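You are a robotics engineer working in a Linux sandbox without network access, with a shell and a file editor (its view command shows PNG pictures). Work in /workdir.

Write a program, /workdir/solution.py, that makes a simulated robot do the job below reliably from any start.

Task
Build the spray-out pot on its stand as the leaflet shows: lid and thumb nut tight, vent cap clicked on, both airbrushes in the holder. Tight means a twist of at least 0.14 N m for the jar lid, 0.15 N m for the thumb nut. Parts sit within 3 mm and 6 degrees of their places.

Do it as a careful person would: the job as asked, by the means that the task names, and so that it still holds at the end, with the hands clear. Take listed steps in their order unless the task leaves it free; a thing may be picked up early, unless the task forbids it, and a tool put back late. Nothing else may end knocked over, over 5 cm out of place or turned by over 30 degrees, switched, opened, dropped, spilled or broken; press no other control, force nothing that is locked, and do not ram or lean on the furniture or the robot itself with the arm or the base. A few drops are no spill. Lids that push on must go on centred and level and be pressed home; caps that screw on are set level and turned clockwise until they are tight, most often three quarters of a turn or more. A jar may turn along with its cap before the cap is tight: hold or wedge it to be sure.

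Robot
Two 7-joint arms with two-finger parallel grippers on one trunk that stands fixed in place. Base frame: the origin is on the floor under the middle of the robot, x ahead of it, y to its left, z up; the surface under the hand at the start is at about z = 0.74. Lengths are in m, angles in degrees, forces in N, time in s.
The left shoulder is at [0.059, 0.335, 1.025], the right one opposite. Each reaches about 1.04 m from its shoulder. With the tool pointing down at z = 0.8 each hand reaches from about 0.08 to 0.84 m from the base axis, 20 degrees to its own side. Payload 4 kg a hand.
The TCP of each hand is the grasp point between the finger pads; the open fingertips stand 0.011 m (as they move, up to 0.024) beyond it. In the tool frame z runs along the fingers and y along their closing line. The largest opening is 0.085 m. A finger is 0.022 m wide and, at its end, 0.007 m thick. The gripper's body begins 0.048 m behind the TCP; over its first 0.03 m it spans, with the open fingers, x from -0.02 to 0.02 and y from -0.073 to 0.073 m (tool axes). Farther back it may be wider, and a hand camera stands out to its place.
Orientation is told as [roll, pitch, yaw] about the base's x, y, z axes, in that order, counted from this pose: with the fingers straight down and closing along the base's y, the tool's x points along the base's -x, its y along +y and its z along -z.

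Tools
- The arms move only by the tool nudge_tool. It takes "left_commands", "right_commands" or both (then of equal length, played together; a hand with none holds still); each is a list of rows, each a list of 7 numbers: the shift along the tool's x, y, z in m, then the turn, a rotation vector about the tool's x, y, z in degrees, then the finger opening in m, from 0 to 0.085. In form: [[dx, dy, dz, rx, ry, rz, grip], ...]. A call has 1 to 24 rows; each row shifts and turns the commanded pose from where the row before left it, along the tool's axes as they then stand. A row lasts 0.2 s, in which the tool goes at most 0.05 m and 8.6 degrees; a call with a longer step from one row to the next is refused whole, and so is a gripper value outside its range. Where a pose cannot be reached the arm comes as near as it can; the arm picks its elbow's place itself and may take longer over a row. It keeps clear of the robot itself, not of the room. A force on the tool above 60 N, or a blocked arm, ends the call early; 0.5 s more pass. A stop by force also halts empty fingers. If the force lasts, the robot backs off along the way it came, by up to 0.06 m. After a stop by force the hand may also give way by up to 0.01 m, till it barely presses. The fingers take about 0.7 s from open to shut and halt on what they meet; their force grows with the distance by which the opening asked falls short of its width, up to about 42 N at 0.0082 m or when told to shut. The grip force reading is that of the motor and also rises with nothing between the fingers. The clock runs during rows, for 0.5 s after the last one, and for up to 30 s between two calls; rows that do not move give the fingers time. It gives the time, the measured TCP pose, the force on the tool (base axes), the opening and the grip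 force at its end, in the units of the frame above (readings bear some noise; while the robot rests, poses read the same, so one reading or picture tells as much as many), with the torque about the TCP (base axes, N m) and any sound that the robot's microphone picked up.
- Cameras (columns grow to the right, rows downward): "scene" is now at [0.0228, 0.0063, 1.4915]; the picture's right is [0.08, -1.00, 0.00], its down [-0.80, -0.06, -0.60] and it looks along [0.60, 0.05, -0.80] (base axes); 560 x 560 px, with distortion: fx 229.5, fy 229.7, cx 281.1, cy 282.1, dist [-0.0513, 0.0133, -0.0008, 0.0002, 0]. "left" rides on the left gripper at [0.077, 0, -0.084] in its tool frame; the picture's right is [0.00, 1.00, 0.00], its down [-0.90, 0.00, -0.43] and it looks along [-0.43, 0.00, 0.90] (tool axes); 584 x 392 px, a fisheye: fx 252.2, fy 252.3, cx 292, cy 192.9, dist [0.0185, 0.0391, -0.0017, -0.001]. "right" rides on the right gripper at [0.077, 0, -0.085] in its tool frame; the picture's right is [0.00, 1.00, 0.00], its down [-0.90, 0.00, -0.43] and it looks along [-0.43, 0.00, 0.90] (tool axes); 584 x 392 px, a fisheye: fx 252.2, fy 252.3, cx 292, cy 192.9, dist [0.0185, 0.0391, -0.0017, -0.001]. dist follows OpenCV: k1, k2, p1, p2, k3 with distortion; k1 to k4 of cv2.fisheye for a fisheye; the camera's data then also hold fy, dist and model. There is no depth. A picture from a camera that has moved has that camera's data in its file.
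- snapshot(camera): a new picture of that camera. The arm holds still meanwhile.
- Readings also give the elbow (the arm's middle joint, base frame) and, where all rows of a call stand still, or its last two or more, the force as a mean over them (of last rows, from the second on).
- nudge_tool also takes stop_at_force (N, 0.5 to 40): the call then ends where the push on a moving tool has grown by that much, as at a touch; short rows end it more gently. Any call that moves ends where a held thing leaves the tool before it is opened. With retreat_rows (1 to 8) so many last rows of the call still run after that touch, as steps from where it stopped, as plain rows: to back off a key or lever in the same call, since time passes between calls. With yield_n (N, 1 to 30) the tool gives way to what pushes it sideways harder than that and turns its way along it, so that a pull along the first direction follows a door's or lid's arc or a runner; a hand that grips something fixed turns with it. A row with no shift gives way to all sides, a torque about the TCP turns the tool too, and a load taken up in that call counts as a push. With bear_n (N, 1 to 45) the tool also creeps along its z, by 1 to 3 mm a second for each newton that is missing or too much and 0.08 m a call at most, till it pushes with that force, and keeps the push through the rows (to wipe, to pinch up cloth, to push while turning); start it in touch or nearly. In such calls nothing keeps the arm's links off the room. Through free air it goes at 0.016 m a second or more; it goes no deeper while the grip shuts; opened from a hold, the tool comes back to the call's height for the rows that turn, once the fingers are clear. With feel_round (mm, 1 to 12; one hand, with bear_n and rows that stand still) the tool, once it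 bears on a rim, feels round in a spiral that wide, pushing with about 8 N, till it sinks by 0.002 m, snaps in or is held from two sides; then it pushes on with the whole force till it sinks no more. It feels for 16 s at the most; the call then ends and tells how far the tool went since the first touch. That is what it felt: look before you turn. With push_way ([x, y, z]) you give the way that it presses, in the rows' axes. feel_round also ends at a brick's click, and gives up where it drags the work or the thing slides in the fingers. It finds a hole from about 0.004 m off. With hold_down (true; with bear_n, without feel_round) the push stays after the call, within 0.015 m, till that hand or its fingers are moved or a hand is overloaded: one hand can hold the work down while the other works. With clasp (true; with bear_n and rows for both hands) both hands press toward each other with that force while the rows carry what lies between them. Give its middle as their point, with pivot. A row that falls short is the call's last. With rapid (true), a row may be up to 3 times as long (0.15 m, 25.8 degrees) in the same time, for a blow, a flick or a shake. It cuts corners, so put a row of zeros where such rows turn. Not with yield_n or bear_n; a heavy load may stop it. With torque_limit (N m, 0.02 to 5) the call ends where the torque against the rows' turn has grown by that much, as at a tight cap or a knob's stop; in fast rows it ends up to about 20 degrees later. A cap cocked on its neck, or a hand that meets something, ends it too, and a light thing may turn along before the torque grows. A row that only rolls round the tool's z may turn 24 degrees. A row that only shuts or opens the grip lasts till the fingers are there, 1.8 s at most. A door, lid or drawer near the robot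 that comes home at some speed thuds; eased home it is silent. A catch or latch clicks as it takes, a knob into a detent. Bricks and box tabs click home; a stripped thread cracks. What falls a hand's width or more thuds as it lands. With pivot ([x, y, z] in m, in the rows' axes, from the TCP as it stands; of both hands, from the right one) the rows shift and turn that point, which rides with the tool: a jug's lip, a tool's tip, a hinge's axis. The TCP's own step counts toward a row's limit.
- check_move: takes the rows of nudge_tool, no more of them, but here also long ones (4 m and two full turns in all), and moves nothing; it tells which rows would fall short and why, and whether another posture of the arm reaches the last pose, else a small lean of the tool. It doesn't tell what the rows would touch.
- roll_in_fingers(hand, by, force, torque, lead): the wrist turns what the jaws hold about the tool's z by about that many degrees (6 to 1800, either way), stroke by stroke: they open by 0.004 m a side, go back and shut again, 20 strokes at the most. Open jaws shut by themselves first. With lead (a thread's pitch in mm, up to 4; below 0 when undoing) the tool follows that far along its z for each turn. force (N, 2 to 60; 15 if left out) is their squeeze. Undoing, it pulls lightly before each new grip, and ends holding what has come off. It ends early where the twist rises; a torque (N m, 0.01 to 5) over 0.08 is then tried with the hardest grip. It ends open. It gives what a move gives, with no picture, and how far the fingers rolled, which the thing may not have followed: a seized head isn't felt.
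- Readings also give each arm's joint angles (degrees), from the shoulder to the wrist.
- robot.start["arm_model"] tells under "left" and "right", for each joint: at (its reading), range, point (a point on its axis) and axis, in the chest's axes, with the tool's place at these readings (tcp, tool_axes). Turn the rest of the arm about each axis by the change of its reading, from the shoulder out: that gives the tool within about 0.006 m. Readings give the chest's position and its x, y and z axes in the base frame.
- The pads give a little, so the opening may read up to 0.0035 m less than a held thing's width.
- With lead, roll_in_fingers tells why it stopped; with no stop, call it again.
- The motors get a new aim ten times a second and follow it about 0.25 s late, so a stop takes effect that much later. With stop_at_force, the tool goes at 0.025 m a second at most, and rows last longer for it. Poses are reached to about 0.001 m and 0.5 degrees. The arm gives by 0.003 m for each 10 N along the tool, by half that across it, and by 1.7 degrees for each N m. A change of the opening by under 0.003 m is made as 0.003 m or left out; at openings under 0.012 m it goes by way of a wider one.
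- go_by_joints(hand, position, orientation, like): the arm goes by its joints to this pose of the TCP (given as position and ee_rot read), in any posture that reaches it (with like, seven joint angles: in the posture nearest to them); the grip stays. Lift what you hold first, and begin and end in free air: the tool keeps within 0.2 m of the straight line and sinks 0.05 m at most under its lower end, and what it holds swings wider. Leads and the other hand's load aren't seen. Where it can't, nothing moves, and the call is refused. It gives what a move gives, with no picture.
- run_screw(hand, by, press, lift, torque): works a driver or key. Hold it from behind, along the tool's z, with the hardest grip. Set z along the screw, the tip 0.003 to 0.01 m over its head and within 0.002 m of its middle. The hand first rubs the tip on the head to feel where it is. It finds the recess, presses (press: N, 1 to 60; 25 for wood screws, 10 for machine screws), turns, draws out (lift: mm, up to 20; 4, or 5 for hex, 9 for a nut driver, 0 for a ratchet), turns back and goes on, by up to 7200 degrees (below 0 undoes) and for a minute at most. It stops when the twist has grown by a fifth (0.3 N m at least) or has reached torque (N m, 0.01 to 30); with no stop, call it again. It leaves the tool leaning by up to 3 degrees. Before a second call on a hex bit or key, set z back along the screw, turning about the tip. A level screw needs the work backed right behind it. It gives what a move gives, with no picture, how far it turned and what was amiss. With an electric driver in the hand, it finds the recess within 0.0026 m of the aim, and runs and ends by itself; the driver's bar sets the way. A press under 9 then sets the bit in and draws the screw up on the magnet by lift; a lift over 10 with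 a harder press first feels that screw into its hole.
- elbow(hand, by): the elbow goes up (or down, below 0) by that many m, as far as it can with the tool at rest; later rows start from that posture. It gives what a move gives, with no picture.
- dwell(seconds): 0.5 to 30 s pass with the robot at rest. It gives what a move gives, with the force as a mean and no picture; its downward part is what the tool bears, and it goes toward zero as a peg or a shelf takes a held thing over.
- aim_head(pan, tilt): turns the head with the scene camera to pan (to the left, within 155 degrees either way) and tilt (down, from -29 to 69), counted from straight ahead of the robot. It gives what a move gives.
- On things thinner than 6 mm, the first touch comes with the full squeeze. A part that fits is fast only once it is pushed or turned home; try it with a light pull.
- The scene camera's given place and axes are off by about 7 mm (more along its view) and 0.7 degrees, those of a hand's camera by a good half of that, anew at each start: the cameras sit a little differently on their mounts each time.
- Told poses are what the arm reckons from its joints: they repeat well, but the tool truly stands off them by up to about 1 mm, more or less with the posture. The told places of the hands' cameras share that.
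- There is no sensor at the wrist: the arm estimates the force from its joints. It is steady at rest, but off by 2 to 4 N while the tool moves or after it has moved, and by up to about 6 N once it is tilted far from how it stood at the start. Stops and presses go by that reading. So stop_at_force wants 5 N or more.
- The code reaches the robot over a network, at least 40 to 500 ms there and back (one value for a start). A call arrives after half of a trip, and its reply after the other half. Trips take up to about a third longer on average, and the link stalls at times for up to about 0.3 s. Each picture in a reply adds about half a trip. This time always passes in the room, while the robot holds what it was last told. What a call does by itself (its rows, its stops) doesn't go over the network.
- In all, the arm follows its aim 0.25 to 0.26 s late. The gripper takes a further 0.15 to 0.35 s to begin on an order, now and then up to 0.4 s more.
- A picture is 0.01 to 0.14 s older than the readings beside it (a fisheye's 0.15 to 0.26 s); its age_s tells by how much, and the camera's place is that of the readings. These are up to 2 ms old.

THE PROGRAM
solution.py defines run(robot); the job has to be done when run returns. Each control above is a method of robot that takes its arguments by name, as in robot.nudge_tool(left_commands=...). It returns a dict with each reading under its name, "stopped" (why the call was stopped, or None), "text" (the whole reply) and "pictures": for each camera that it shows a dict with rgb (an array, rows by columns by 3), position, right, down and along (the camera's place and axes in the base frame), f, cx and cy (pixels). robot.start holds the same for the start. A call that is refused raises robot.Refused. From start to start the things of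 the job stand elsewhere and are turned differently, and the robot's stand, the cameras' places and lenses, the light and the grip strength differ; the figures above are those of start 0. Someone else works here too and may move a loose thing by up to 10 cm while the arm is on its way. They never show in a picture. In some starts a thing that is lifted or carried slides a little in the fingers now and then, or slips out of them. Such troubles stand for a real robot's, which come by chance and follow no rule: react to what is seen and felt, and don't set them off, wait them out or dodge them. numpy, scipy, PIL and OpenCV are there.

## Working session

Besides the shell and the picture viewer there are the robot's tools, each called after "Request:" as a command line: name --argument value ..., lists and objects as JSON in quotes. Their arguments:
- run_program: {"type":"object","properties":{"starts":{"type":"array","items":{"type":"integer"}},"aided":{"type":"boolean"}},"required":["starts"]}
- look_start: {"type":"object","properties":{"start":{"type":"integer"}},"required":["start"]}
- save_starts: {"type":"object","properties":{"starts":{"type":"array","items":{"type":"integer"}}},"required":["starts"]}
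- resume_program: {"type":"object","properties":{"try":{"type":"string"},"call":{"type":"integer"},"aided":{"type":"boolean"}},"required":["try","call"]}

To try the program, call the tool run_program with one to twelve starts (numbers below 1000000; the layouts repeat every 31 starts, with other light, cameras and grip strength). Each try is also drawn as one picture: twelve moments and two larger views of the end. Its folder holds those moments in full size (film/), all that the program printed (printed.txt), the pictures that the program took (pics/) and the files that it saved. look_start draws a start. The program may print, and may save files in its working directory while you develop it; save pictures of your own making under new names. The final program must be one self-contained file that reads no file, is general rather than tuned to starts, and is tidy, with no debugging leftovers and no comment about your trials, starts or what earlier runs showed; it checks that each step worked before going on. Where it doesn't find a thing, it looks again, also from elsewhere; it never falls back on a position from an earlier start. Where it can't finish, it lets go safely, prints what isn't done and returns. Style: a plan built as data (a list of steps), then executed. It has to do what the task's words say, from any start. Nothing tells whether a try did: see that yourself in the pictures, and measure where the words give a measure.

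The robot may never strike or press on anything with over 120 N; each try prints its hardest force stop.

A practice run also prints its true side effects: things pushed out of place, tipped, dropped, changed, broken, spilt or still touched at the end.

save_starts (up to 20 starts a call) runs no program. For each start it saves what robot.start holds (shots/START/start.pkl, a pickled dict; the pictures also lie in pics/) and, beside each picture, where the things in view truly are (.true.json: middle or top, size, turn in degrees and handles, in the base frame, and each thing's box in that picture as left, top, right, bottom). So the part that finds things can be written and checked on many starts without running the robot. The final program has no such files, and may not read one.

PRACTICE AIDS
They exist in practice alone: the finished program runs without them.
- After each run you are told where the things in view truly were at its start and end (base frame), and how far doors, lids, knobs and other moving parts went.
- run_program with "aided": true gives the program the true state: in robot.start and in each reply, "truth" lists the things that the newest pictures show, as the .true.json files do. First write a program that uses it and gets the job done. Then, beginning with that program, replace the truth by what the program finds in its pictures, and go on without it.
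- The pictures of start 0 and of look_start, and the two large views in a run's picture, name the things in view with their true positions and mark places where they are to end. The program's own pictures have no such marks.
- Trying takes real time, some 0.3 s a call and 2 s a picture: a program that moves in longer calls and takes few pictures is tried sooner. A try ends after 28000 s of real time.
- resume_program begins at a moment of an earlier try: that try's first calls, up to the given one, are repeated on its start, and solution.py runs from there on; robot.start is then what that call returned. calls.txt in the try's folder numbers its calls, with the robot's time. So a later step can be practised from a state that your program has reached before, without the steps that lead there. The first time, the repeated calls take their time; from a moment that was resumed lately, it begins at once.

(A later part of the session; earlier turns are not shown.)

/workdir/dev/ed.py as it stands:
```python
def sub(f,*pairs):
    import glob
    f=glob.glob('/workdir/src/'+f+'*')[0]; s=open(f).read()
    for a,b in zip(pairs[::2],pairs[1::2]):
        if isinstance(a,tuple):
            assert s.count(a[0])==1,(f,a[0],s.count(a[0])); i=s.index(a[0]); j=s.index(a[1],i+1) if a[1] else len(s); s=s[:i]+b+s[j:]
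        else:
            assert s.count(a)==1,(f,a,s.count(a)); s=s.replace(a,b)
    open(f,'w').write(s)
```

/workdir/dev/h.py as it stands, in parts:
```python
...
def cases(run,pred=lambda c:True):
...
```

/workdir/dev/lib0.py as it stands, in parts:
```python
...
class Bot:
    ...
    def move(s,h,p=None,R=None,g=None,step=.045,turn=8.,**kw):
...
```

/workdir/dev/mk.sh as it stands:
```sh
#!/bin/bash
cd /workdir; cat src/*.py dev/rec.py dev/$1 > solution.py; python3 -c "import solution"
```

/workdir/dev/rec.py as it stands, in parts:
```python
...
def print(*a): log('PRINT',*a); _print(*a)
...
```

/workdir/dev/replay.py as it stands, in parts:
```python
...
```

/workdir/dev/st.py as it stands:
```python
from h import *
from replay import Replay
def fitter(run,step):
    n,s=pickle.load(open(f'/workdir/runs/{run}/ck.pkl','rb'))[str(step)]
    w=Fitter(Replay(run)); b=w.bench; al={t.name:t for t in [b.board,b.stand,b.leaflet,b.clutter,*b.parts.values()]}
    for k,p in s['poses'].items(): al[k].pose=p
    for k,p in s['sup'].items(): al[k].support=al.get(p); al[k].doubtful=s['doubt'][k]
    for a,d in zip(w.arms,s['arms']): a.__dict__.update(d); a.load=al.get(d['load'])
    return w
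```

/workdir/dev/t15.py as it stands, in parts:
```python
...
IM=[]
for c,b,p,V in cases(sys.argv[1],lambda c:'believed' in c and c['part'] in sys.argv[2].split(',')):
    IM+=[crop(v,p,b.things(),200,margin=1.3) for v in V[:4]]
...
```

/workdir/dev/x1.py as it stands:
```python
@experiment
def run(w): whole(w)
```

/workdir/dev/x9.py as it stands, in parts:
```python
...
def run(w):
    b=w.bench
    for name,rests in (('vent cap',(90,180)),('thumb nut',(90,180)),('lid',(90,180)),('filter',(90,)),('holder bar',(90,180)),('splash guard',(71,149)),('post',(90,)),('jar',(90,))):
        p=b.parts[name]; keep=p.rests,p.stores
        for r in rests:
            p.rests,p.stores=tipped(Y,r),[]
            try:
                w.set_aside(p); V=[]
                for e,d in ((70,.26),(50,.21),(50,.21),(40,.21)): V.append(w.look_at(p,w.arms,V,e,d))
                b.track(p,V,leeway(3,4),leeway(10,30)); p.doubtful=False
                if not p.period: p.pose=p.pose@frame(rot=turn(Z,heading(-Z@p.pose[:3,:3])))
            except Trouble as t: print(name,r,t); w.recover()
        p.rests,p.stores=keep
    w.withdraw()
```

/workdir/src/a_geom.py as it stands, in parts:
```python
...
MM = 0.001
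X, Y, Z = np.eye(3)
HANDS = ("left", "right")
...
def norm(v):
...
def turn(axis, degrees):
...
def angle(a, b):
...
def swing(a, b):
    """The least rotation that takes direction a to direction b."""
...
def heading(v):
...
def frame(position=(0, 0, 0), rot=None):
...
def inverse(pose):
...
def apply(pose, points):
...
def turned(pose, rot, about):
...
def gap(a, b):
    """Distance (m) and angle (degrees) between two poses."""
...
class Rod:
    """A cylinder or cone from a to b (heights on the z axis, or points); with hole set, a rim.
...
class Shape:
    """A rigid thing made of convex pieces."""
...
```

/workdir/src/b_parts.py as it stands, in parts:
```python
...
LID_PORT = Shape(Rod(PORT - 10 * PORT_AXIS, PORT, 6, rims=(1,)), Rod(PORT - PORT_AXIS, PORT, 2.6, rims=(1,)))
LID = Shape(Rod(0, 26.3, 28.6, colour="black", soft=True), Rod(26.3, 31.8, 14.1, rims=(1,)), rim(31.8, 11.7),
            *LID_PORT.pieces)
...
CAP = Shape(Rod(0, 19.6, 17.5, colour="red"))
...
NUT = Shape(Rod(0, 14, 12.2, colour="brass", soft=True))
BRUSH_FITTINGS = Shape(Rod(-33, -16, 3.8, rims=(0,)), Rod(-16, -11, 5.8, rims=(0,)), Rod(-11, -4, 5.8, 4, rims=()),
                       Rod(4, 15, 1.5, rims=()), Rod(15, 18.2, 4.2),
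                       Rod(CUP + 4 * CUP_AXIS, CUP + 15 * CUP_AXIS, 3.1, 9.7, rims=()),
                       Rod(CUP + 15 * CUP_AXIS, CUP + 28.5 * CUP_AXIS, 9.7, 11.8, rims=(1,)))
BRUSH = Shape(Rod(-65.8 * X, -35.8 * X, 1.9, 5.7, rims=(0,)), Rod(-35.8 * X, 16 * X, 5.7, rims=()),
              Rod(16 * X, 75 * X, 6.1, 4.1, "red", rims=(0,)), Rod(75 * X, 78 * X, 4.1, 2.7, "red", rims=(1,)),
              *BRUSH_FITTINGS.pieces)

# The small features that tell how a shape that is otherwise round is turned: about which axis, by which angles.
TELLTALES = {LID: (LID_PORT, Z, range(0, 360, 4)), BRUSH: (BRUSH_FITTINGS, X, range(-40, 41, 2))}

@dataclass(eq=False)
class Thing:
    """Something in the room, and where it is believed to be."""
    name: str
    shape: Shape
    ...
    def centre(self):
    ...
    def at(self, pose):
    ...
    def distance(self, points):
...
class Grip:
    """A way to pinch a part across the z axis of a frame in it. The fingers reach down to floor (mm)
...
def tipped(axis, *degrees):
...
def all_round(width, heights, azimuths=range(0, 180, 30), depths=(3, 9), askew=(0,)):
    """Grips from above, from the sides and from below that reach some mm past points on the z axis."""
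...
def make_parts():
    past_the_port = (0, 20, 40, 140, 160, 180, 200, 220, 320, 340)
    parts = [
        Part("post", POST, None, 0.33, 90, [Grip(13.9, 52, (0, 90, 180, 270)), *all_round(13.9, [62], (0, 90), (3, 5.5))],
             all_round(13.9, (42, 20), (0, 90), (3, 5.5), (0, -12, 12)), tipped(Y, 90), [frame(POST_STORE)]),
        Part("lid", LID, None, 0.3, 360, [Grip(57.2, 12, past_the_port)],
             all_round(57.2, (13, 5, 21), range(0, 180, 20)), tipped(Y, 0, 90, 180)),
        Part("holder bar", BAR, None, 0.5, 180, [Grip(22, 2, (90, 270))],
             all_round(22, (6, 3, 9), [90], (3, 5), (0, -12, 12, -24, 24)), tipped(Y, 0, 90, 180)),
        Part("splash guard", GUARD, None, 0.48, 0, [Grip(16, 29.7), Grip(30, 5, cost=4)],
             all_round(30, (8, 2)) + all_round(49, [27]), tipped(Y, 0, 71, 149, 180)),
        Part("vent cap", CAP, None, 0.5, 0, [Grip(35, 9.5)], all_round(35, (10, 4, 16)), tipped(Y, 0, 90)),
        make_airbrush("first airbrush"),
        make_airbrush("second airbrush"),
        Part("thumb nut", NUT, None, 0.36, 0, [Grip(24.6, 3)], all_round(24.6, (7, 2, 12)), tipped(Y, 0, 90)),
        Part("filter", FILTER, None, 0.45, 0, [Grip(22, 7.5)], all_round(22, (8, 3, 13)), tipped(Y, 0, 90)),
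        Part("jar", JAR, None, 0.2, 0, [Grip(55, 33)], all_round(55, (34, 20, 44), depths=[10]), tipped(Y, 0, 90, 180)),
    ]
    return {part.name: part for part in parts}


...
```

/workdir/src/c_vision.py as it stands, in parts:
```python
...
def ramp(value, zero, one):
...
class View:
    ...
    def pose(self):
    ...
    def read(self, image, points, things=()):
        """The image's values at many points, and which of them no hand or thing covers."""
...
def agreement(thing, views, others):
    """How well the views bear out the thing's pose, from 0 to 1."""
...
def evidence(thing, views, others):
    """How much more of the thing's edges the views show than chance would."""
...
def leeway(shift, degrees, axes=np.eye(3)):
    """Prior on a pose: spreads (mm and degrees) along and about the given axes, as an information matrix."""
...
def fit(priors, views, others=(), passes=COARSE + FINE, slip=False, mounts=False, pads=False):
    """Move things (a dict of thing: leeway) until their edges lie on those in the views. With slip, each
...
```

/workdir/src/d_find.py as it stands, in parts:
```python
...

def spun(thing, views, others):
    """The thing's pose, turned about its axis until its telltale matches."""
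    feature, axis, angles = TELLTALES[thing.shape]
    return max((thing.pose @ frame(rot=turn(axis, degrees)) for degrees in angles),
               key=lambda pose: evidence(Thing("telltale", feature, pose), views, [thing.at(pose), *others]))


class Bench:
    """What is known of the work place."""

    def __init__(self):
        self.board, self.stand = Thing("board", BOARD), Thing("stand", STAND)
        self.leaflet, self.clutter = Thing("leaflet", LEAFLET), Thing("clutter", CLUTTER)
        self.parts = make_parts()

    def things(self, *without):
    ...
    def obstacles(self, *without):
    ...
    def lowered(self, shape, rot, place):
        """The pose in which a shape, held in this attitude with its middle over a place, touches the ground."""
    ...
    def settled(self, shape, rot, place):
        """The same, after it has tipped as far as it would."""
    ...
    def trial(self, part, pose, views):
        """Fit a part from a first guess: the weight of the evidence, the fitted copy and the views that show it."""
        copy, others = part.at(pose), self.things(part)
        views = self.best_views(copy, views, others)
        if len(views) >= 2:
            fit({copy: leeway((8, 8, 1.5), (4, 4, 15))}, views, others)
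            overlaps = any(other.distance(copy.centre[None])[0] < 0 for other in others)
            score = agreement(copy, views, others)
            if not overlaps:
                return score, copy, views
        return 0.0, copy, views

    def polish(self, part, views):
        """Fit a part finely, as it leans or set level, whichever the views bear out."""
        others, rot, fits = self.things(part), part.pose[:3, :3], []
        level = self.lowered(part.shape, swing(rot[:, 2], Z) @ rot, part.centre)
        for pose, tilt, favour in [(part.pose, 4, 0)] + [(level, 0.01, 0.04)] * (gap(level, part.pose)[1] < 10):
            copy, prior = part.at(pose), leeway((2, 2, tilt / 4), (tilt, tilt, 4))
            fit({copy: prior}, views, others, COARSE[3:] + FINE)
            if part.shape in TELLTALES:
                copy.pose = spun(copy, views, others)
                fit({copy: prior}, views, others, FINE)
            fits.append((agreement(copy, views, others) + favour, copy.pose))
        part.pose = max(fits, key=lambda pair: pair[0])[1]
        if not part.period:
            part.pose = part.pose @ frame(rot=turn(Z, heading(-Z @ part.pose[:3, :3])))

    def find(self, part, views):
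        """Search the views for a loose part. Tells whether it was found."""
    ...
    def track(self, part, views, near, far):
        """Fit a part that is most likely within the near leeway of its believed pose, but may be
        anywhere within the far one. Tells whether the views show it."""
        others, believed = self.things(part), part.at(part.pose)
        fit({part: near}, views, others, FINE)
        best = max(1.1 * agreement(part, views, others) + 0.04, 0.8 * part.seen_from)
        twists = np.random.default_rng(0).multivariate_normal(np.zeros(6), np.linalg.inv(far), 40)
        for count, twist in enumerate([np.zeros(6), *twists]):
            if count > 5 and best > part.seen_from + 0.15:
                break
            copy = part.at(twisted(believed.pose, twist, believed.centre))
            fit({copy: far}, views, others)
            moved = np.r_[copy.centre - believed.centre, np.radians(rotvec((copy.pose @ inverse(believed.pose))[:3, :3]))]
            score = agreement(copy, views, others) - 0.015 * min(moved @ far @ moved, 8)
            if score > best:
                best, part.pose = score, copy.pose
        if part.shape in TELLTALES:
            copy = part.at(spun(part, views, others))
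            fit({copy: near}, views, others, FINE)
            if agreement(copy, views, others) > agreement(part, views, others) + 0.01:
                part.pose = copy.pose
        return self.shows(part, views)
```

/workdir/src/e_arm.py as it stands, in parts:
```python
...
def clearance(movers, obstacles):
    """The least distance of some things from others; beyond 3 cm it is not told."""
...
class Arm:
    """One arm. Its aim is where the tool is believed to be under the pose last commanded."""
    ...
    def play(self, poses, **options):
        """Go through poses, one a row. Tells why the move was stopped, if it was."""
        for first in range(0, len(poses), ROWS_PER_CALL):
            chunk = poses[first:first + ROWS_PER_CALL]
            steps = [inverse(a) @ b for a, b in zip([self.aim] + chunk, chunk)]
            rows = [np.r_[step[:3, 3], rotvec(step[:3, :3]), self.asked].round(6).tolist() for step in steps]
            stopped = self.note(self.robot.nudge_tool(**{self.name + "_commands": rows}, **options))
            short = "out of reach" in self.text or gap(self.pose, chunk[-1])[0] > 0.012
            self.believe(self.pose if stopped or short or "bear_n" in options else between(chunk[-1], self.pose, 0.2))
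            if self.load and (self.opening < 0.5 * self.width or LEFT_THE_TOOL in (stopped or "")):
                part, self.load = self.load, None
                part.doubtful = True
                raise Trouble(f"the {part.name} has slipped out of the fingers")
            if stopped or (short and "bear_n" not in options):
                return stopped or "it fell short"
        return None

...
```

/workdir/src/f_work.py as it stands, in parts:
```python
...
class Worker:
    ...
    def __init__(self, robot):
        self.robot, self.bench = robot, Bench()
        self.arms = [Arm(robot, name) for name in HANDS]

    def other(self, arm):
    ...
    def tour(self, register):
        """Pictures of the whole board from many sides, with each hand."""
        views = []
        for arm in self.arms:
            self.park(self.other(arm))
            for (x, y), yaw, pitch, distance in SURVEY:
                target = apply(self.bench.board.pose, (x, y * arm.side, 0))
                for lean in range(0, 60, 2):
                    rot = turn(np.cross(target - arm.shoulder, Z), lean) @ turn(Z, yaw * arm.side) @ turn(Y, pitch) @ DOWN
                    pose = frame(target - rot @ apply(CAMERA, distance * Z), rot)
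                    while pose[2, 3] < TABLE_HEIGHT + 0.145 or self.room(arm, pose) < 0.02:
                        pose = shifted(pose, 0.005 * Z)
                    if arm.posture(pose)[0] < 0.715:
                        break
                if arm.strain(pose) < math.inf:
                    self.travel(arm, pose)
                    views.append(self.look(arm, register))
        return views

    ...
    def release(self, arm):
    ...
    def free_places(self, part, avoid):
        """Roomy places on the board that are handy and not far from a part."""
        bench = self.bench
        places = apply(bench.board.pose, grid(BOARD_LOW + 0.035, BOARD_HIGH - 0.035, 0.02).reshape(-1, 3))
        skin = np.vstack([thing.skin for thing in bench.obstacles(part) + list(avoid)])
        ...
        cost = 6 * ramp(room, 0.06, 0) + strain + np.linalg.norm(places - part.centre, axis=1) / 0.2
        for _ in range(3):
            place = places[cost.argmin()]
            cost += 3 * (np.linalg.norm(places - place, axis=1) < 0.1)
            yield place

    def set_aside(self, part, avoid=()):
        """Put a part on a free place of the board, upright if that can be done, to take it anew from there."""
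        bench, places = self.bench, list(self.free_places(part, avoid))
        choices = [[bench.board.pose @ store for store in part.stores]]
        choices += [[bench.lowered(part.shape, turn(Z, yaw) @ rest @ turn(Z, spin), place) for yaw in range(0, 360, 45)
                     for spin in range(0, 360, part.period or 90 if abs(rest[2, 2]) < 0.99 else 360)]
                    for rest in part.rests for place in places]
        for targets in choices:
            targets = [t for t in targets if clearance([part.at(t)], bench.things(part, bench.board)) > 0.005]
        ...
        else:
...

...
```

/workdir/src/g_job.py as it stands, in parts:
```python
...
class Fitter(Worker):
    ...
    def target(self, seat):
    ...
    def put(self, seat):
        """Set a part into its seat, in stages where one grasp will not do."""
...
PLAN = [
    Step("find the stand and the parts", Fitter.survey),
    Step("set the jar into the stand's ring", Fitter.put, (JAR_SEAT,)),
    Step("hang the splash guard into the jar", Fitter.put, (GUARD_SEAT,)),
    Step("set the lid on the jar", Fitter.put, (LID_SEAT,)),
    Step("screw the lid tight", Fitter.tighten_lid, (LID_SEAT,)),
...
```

View /workdir/pics/o.png

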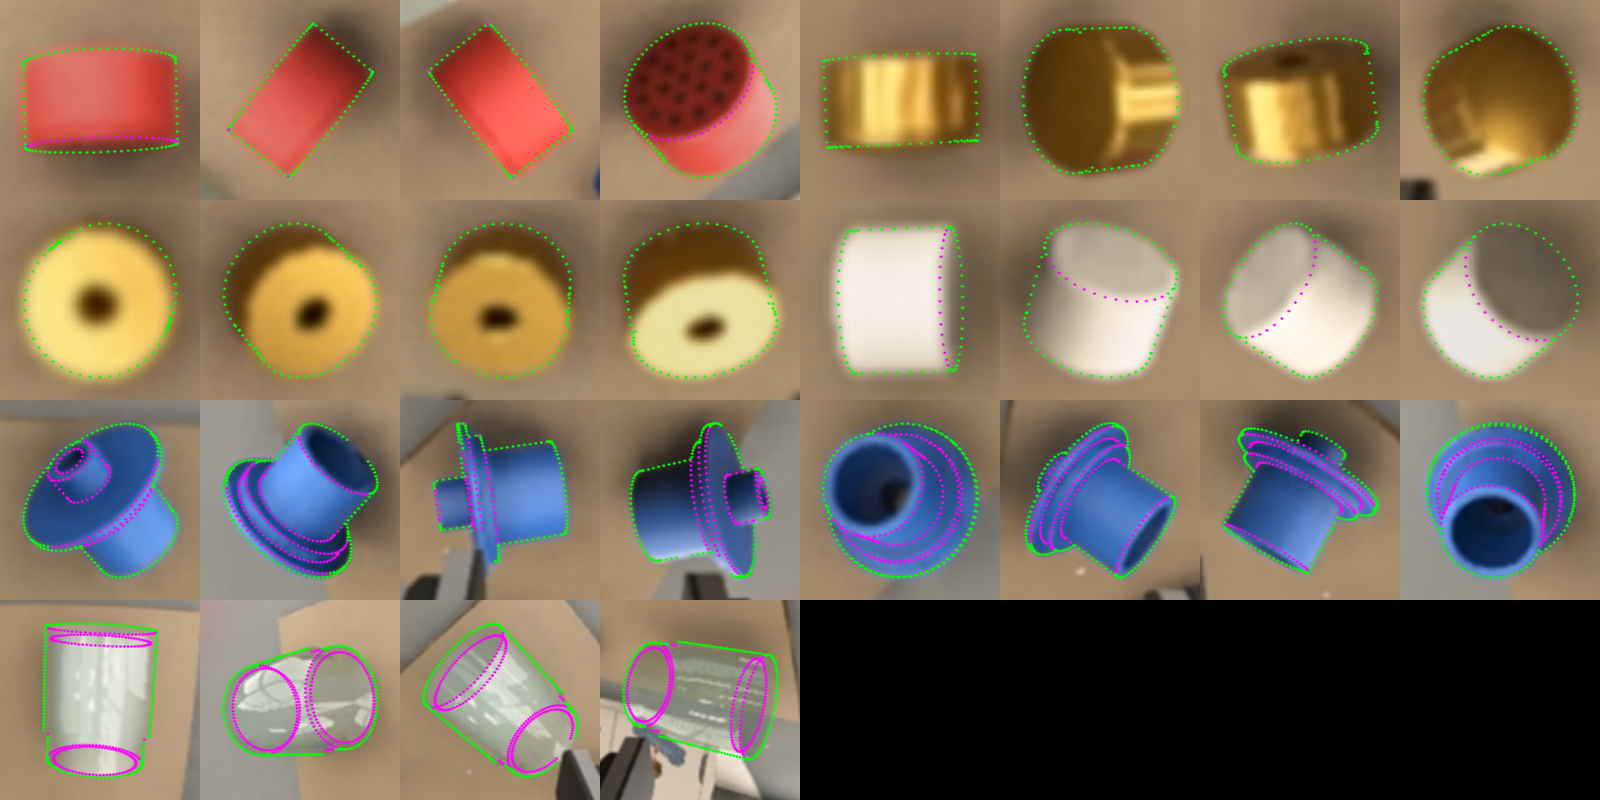

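```bash
cd /workdir; grep -h -o "would meet[^;]*" runs/02*/log.txt | sort | uniq -c; cd dev; cat > t18.py <<'E'
from st import *
from multiprocessing import Pool
SEATS={s.arguments[0].part:(k,s.arguments[0]) for k,s in reversed(list(enumerate(PLAN))) if s.arguments}
def job(a):
    name,seed=a; rng=np.random.default_rng(seed); k,seat=SEATS[name]
    run=['023_start1','023_start2','023_start6','023_start16','023_start20'][seed%5]
    w=fitter(run,k); b=w.bench; p=b.parts[name]
    rests=list(p.rests)+(tipped(Y,180) if name in('vent cap','thumb nut') else [])
    if abs(rests[0][2,2]-1)<.01: rests=rests[1:]
    rest=rests[seed%len(rests)]
    while True:
        place=apply(b.board.pose,(rng.uniform(-.16,.19),rng.uniform(-.35,.35),0))
        p.pose=b.settled(p.shape,turn(Z,rng.uniform(0,360))@rest@turn(Z,rng.uniform(0,360)*(name=='lid')),place)
        if clearance([p],b.obstacles(p))>float(os.environ.get('GAP',0.012)): break
    if not p.period: p.pose=p.pose@frame(rot=turn(Z,heading(-Z@p.pose[:3,:3])))
    first=p.pose; seq=[round(angle(p.pose[:3,2],Z))]; t0=time.process_time()
    def pick(part,move): part.pose=move.target; seq.append(round(angle(part.pose[:3,2],Z)))
    def search(part):
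        part.doubtful=False
        if not p.period: p.pose=p.pose@frame(rot=turn(Z,heading(-Z@p.pose[:3,:3])))
    def check(arm,seat):
        if p.shape is not BRUSH or gap(p.pose,w.target(seat))[1]<4: p.support=b.stand
    w.pick=pick; w.search=search; w.check=check; w.travel=w.release=w.insert=lambda *a:None
    for arm in w.arms: arm.touch=lambda *a:None
    try: w.put(seat); ok=True
    except Trouble: ok=False
    return name,ok,seq,np.round(apply(inverse(b.board.pose),first[:3,3])[:2],2),round(heading(first[:3,2 if p.shape is not BRUSH else 0])),round(time.process_time()-t0)
names=[n for n in SEATS if any(a in n for a in sys.argv[2].split(','))]
P=Pool(2)
for n in names:
    R=P.map(job,[(n,s) for s in range(int(sys.argv[1]))],1)
    print(n,'ok',sum(r[1] for r in R),'/',len(R),'stages',np.bincount([len(r[2])-1 for r in R if r[1]]),'maxtime',max(r[5] for r in R))
    print('   ',' ; '.join(f'{r[2]} {r[3]} {r[4]}' for r in R if not r[1]),flush=True)
E
timeout 570 python3 t18.py 12 "jar,guard,lid,filter,cap,post,bar,nut,first"
```

```text
      8 would meet the other arm
      1 would meet the robot's body
first airbrush ok 12 / 12 stages [ 0  2 10] maxtime 3
    
thumb nut ok 8 / 12 stages [0 0 2 6] maxtime 34
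    [90, 90, 90, 90, 90, 90] [0.16 0.01] -9 ; [180, 90, 90, 90, 90, 90] [ 0.14 -0.15] -143 ; [90, 90, 90, 90, 90, 90] [ 0.17 -0.2 ] -62 ; [180, 90, 90, 90, 90, 90] [-0.12 -0.  ] -143
holder bar ok 0 / 12 stages [] maxtime 51
    [90] [0.13 0.29] -142 ; [176, 180, 180, 180, 180, 180] [0.02 0.32] -35 ; [90] [0.05 0.15] 68 ; [180, 180, 180, 180, 180, 180] [-0.16  0.33] 107 ; [90] [0.16 0.01] -9 ; [180, 180, 180, 180, 180, 180] [0.12 0.22] -174 ; [90] [ 0.07 -0.27] 19 ; [180, 180, 180, 180, 180, 180] [0.06 0.28] -81 ; [90] [-0.04  0.33] 115 ; [180, 180, 180, 180, 180, 180] [ 0.14 -0.15] -143 ; [88] [-0.01  0.33] -63 ; [176, 180, 180, 180, 180, 180] [-0.12 -0.  ] -27
post ok 12 / 12 stages [ 0 11  1] maxtime 1
    
vent cap ok 12 / 12 stages [0 5 7] maxtime 10
    
filter ok 10 / 12 stages [0 8 2] maxtime 23
    [90, 90, 90, 90, 90, 90] [0.14 0.04] -35 ; [90] [0.13 0.22] -175
lid ok 10 / 12 stages [0 0 3 5 2] maxtime 81
    [90, 180, 90, 90, 90, 90] [-0.03  0.21] -6 ; [175, 180, 180, 180, 180, 180] [ 0.14 -0.15] -68
splash guard ok 12 / 12 stages [0 4 8] maxtime 17
    
jar ok 11 / 12 stages [0 5 6] maxtime 9
    [180, 90, 90, 90, 90, 90] [ 0.14 -0.15] -143
```

```bash
cd /workdir; grep "would meet" runs/02[34]*/log.txt | sed -e 's/ F \[.*op//' | cut -c1-250 | tail -4; python3 - <<'E'
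exec(open('/workdir/dev/ed.py').read())
sub('b',
'''[Grip(22, 2, (90, 270))],
             all_round(22, (6, 3, 9), [90], (3, 5), (0, -12, 12, -24, 24)), tipped(Y, 0, 90, 180)),''',
'''[Grip(22, 2, (90, 270)), *by_an_eye],
             all_round(22, (6, 3, 9), [90], (3, 5), (0, -12, 12, -24, 24)), tipped(Y, 0, 90, 120, 180)),''',
'''    parts = [
''','''    by_an_eye = [Grip(16, -7, (90, 270), (0, 15, -15, 30, -30), 3, frame(np.array([0, y, 7.9]) * MM, turn(Y, side)))
                 for y in (-40, 40) for side in (-90, 90)]
    parts = [
''')
sub('f',
('        choices += [[bench.lowered','        for targets in choices:'),
'''        for rest, place in itertools.product(part.rests, places):
            spins = range(0, 360, 180 if part.period else 360)
            attitudes = [turn(Z, yaw) @ rest @ turn(Z, spin) for yaw in range(0, 360, 30) for spin in spins]
            choices.append([bench.lowered(part.shape, rot, place) for rot in attitudes if abs(rot[0, 2]) < 0.55])
''',
"spins = range(0, 360, 180 if part.period else 360)","spins = range(0, 360, 360 if abs(rest[2, 2]) > 0.99 or part.shape is BRUSH else part.period % 360 or 60)")
E
cd dev; timeout 570 python3 t18.py 12 "nut,bar,filter,lid,jar"
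```

```text
runs/024_start1/log.txt:  #122 t271.4 nudge r n16  [0.4559, 0.1699, 0.8319] [31.9, 33.6, -117.1] 0.0791 0.0 right hand out of reach, approached as far as the arm can: row 12 (row 12: the arm would meet the robot's body; short by 0.016 m and 6.0 degre
thumb nut ok 9 / 12 stages [0 0 2 7] maxtime 41
    [90, 90, 90, 90, 90, 90] [0.16 0.01] -9 ; [90, 90, 90, 90, 90, 90] [ 0.17 -0.2 ] -62 ; [180, 90, 90, 90, 90, 90] [-0.12 -0.  ] -143
holder bar ok 5 / 12 stages [0 4 1] maxtime 85
    [132] [0.02 0.31] 49 ; [180, 180, 180, 180, 180, 180] [0.05 0.16] 68 ; [120] [0.16 0.01] -9 ; [180, 180, 180, 180, 180, 180] [0.12 0.22] -174 ; [120] [0.06 0.28] -81 ; [180, 180, 180, 180, 180, 180] [-0.05  0.34] 115 ; [176, 180, 180, 180, 180, 180] [-0.12 -0.  ] -27
filter ok 11 / 12 stages [0 8 3] maxtime 14
    [90] [0.13 0.22] -175
lid ok 11 / 12 stages [0 0 3 8] maxtime 52
    [175, 90, 90, 90, 90, 90] [ 0.14 -0.15] -68
jar ok 12 / 12 stages [0 5 7] maxtime 3
    
```

```bash
cd /workdir; python3 - <<'E'
exec(open('/workdir/dev/ed.py').read())
sub('b','tipped(Y, 0, 90, 120, 180)','tipped(Y, 0, 90, 180)',
('# The small features that tell','\n\n@dataclass(eq=False)\nclass Thing'),
'''# Small features that tell how an otherwise round shape is turned: the feature, the axis, the angles to try.
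TELLTALES = {LID: (LID_PORT, Z, range(0, 360, 4)), BRUSH: (BRUSH_FITTINGS, X, range(-40, 41, 2)),
             NUT: (Shape(Rod(-0.1, 0, 2.7, rims=(0,))), Z, [0]), CAP: (Shape(Rod(-0.1, 0, 14.3, rims=(0,))), Z, [0])}
''')
sub('d',
('def spun(thing, views, others):','class Bench:'),'''def spun(thing, poses, views, others):
    """The one of these poses, turned about the thing's axis, in which its telltale matches best."""
    feature, axis, angles = TELLTALES[thing.shape]
    return max((pose @ frame(rot=turn(axis, degrees)) for pose in poses for degrees in angles),
               key=lambda pose: evidence(Thing("telltale", feature, pose), views, [thing.at(pose), *others]))


''',
'spun(part, views, others))','spun(part, [part.pose], views, others))',
'''                copy.pose = spun(copy, views, others)
''','''                flipped = copy.pose @ turned(frame(), turn(Y, 180), part.shape.painted.centre)
                may_be_flipped = part.shape is not BRUSH and self.height([part.at(flipped)]) > -3 * MM
                copy.pose = spun(copy, [copy.pose] + [flipped] * may_be_flipped, views, others)
''',
('        if len(views) >= 2:\n','    def polish'),'''        if len(views) < 2:
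            return 0.0, copy, views
        height = self.height([copy])
        fit({copy: leeway((8, 8, 1.5), (4, 4, 15))}, views, others)
        overlaps = any(other.distance(copy.centre[None])[0] < 0 for other in others)
        likelihood = 0 if overlaps else 1 - 0.4 * ramp(abs(self.height([copy]) - height), 2.5 * MM, 4.5 * MM)
        return likelihood * agreement(copy, views, others), copy, views

''',
'swing(rot[:, 2], Z) @ rot','swing(rot[:, 2], Z * np.sign(rot[2, 2])) @ rot')
sub('f',
'''        self.arms = [Arm(robot, name) for name in HANDS]
''','''        self.arms, self.used_places = [Arm(robot, name) for name in HANDS], []
''',
('        for _ in range(3):\n            place = places','    def set_aside'),'''        chosen = list(self.used_places)
        for _ in range(3):
            chosen.append(places[np.argmin(cost + sum(3 * (np.linalg.norm(places - p, axis=1) < 0.1) for p in chosen))])
        return chosen[-3:]

''',
'''that are handy and not far from a part."""''','''that are handy, not far from a part and not tried yet."""''',
'list(self.free_places(part, avoid))','self.free_places(part, avoid) if len(self.used_places) < 10 else []',
'''        part.doubtful = True
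        self.release(arm)
''','''        part.doubtful = True
        self.used_places.append(part.centre)
        self.release(arm)
''')
sub('g','''        for arm in self.arms:
            arm.shunned.clear()
''','''        self.used_places.clear()
        for arm in self.arms:
            arm.shunned.clear()
''')
E
cd dev; python3 t17.py "" $(ls ../runs | grep ^023)
cat > t19.py <<'E'
from h import *
for run in sys.argv[1:]:
  for c,b,p,V in cases(run,lambda c:'believed' in c and len(c['views'])==4):
    old=p.pose; p.pose=None; ok=b.find(p,V)
    print(p.name,ok,ok and (round(norm(p.pose[:3,3]-old[:3,3])*1000,1),round(angle(p.pose[:3,2],old[:3,2])),round(agreement(p,V,b.things(p)),2)))
E
python3 t19.py 024_start1
```

```text
023_start0 40 filter BAD ag 0.63 tilt 23.7 yaw -267.5 true 28 -117.0 [0.5 0.4 0.1] 3.5s
023_start16 40 filter BAD ag 0.67 tilt 4.8 yaw -151.5 true 0 -2.0 [0.7 0.6 0.2] 4.1s
vent cap True (0.0, 0, 0.7)
thumb nut True (0.1, 0, 0.68)
thumb nut True (0.1, 1, 0.71)
filter True (0.2, 1, 0.55)
splash guard True (0.4, 1, 0.68)
splash guard True (0.6, 1, 0.69)
jar True (0.0, 0, 0.33)
```

```bash
cd /workdir; sed -i 's/^def print(\*a): log(.PRINT.,\*a); _print(\*a)/def print(*a):\n    if LOG[-40:].count("PRINT "+" ".join(map(str,a)))==0: _print(*a)\n    log("PRINT",*a)/' dev/rec.py; bash dev/mk.sh x1.py; grep -n -A3 "^def print" dev/rec.py
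```

```text
62:def print(*a):
63-    if LOG[-40:].count("PRINT "+" ".join(map(str,a)))==0: _print(*a)
64-    log("PRINT",*a)
65-def state(w):
```

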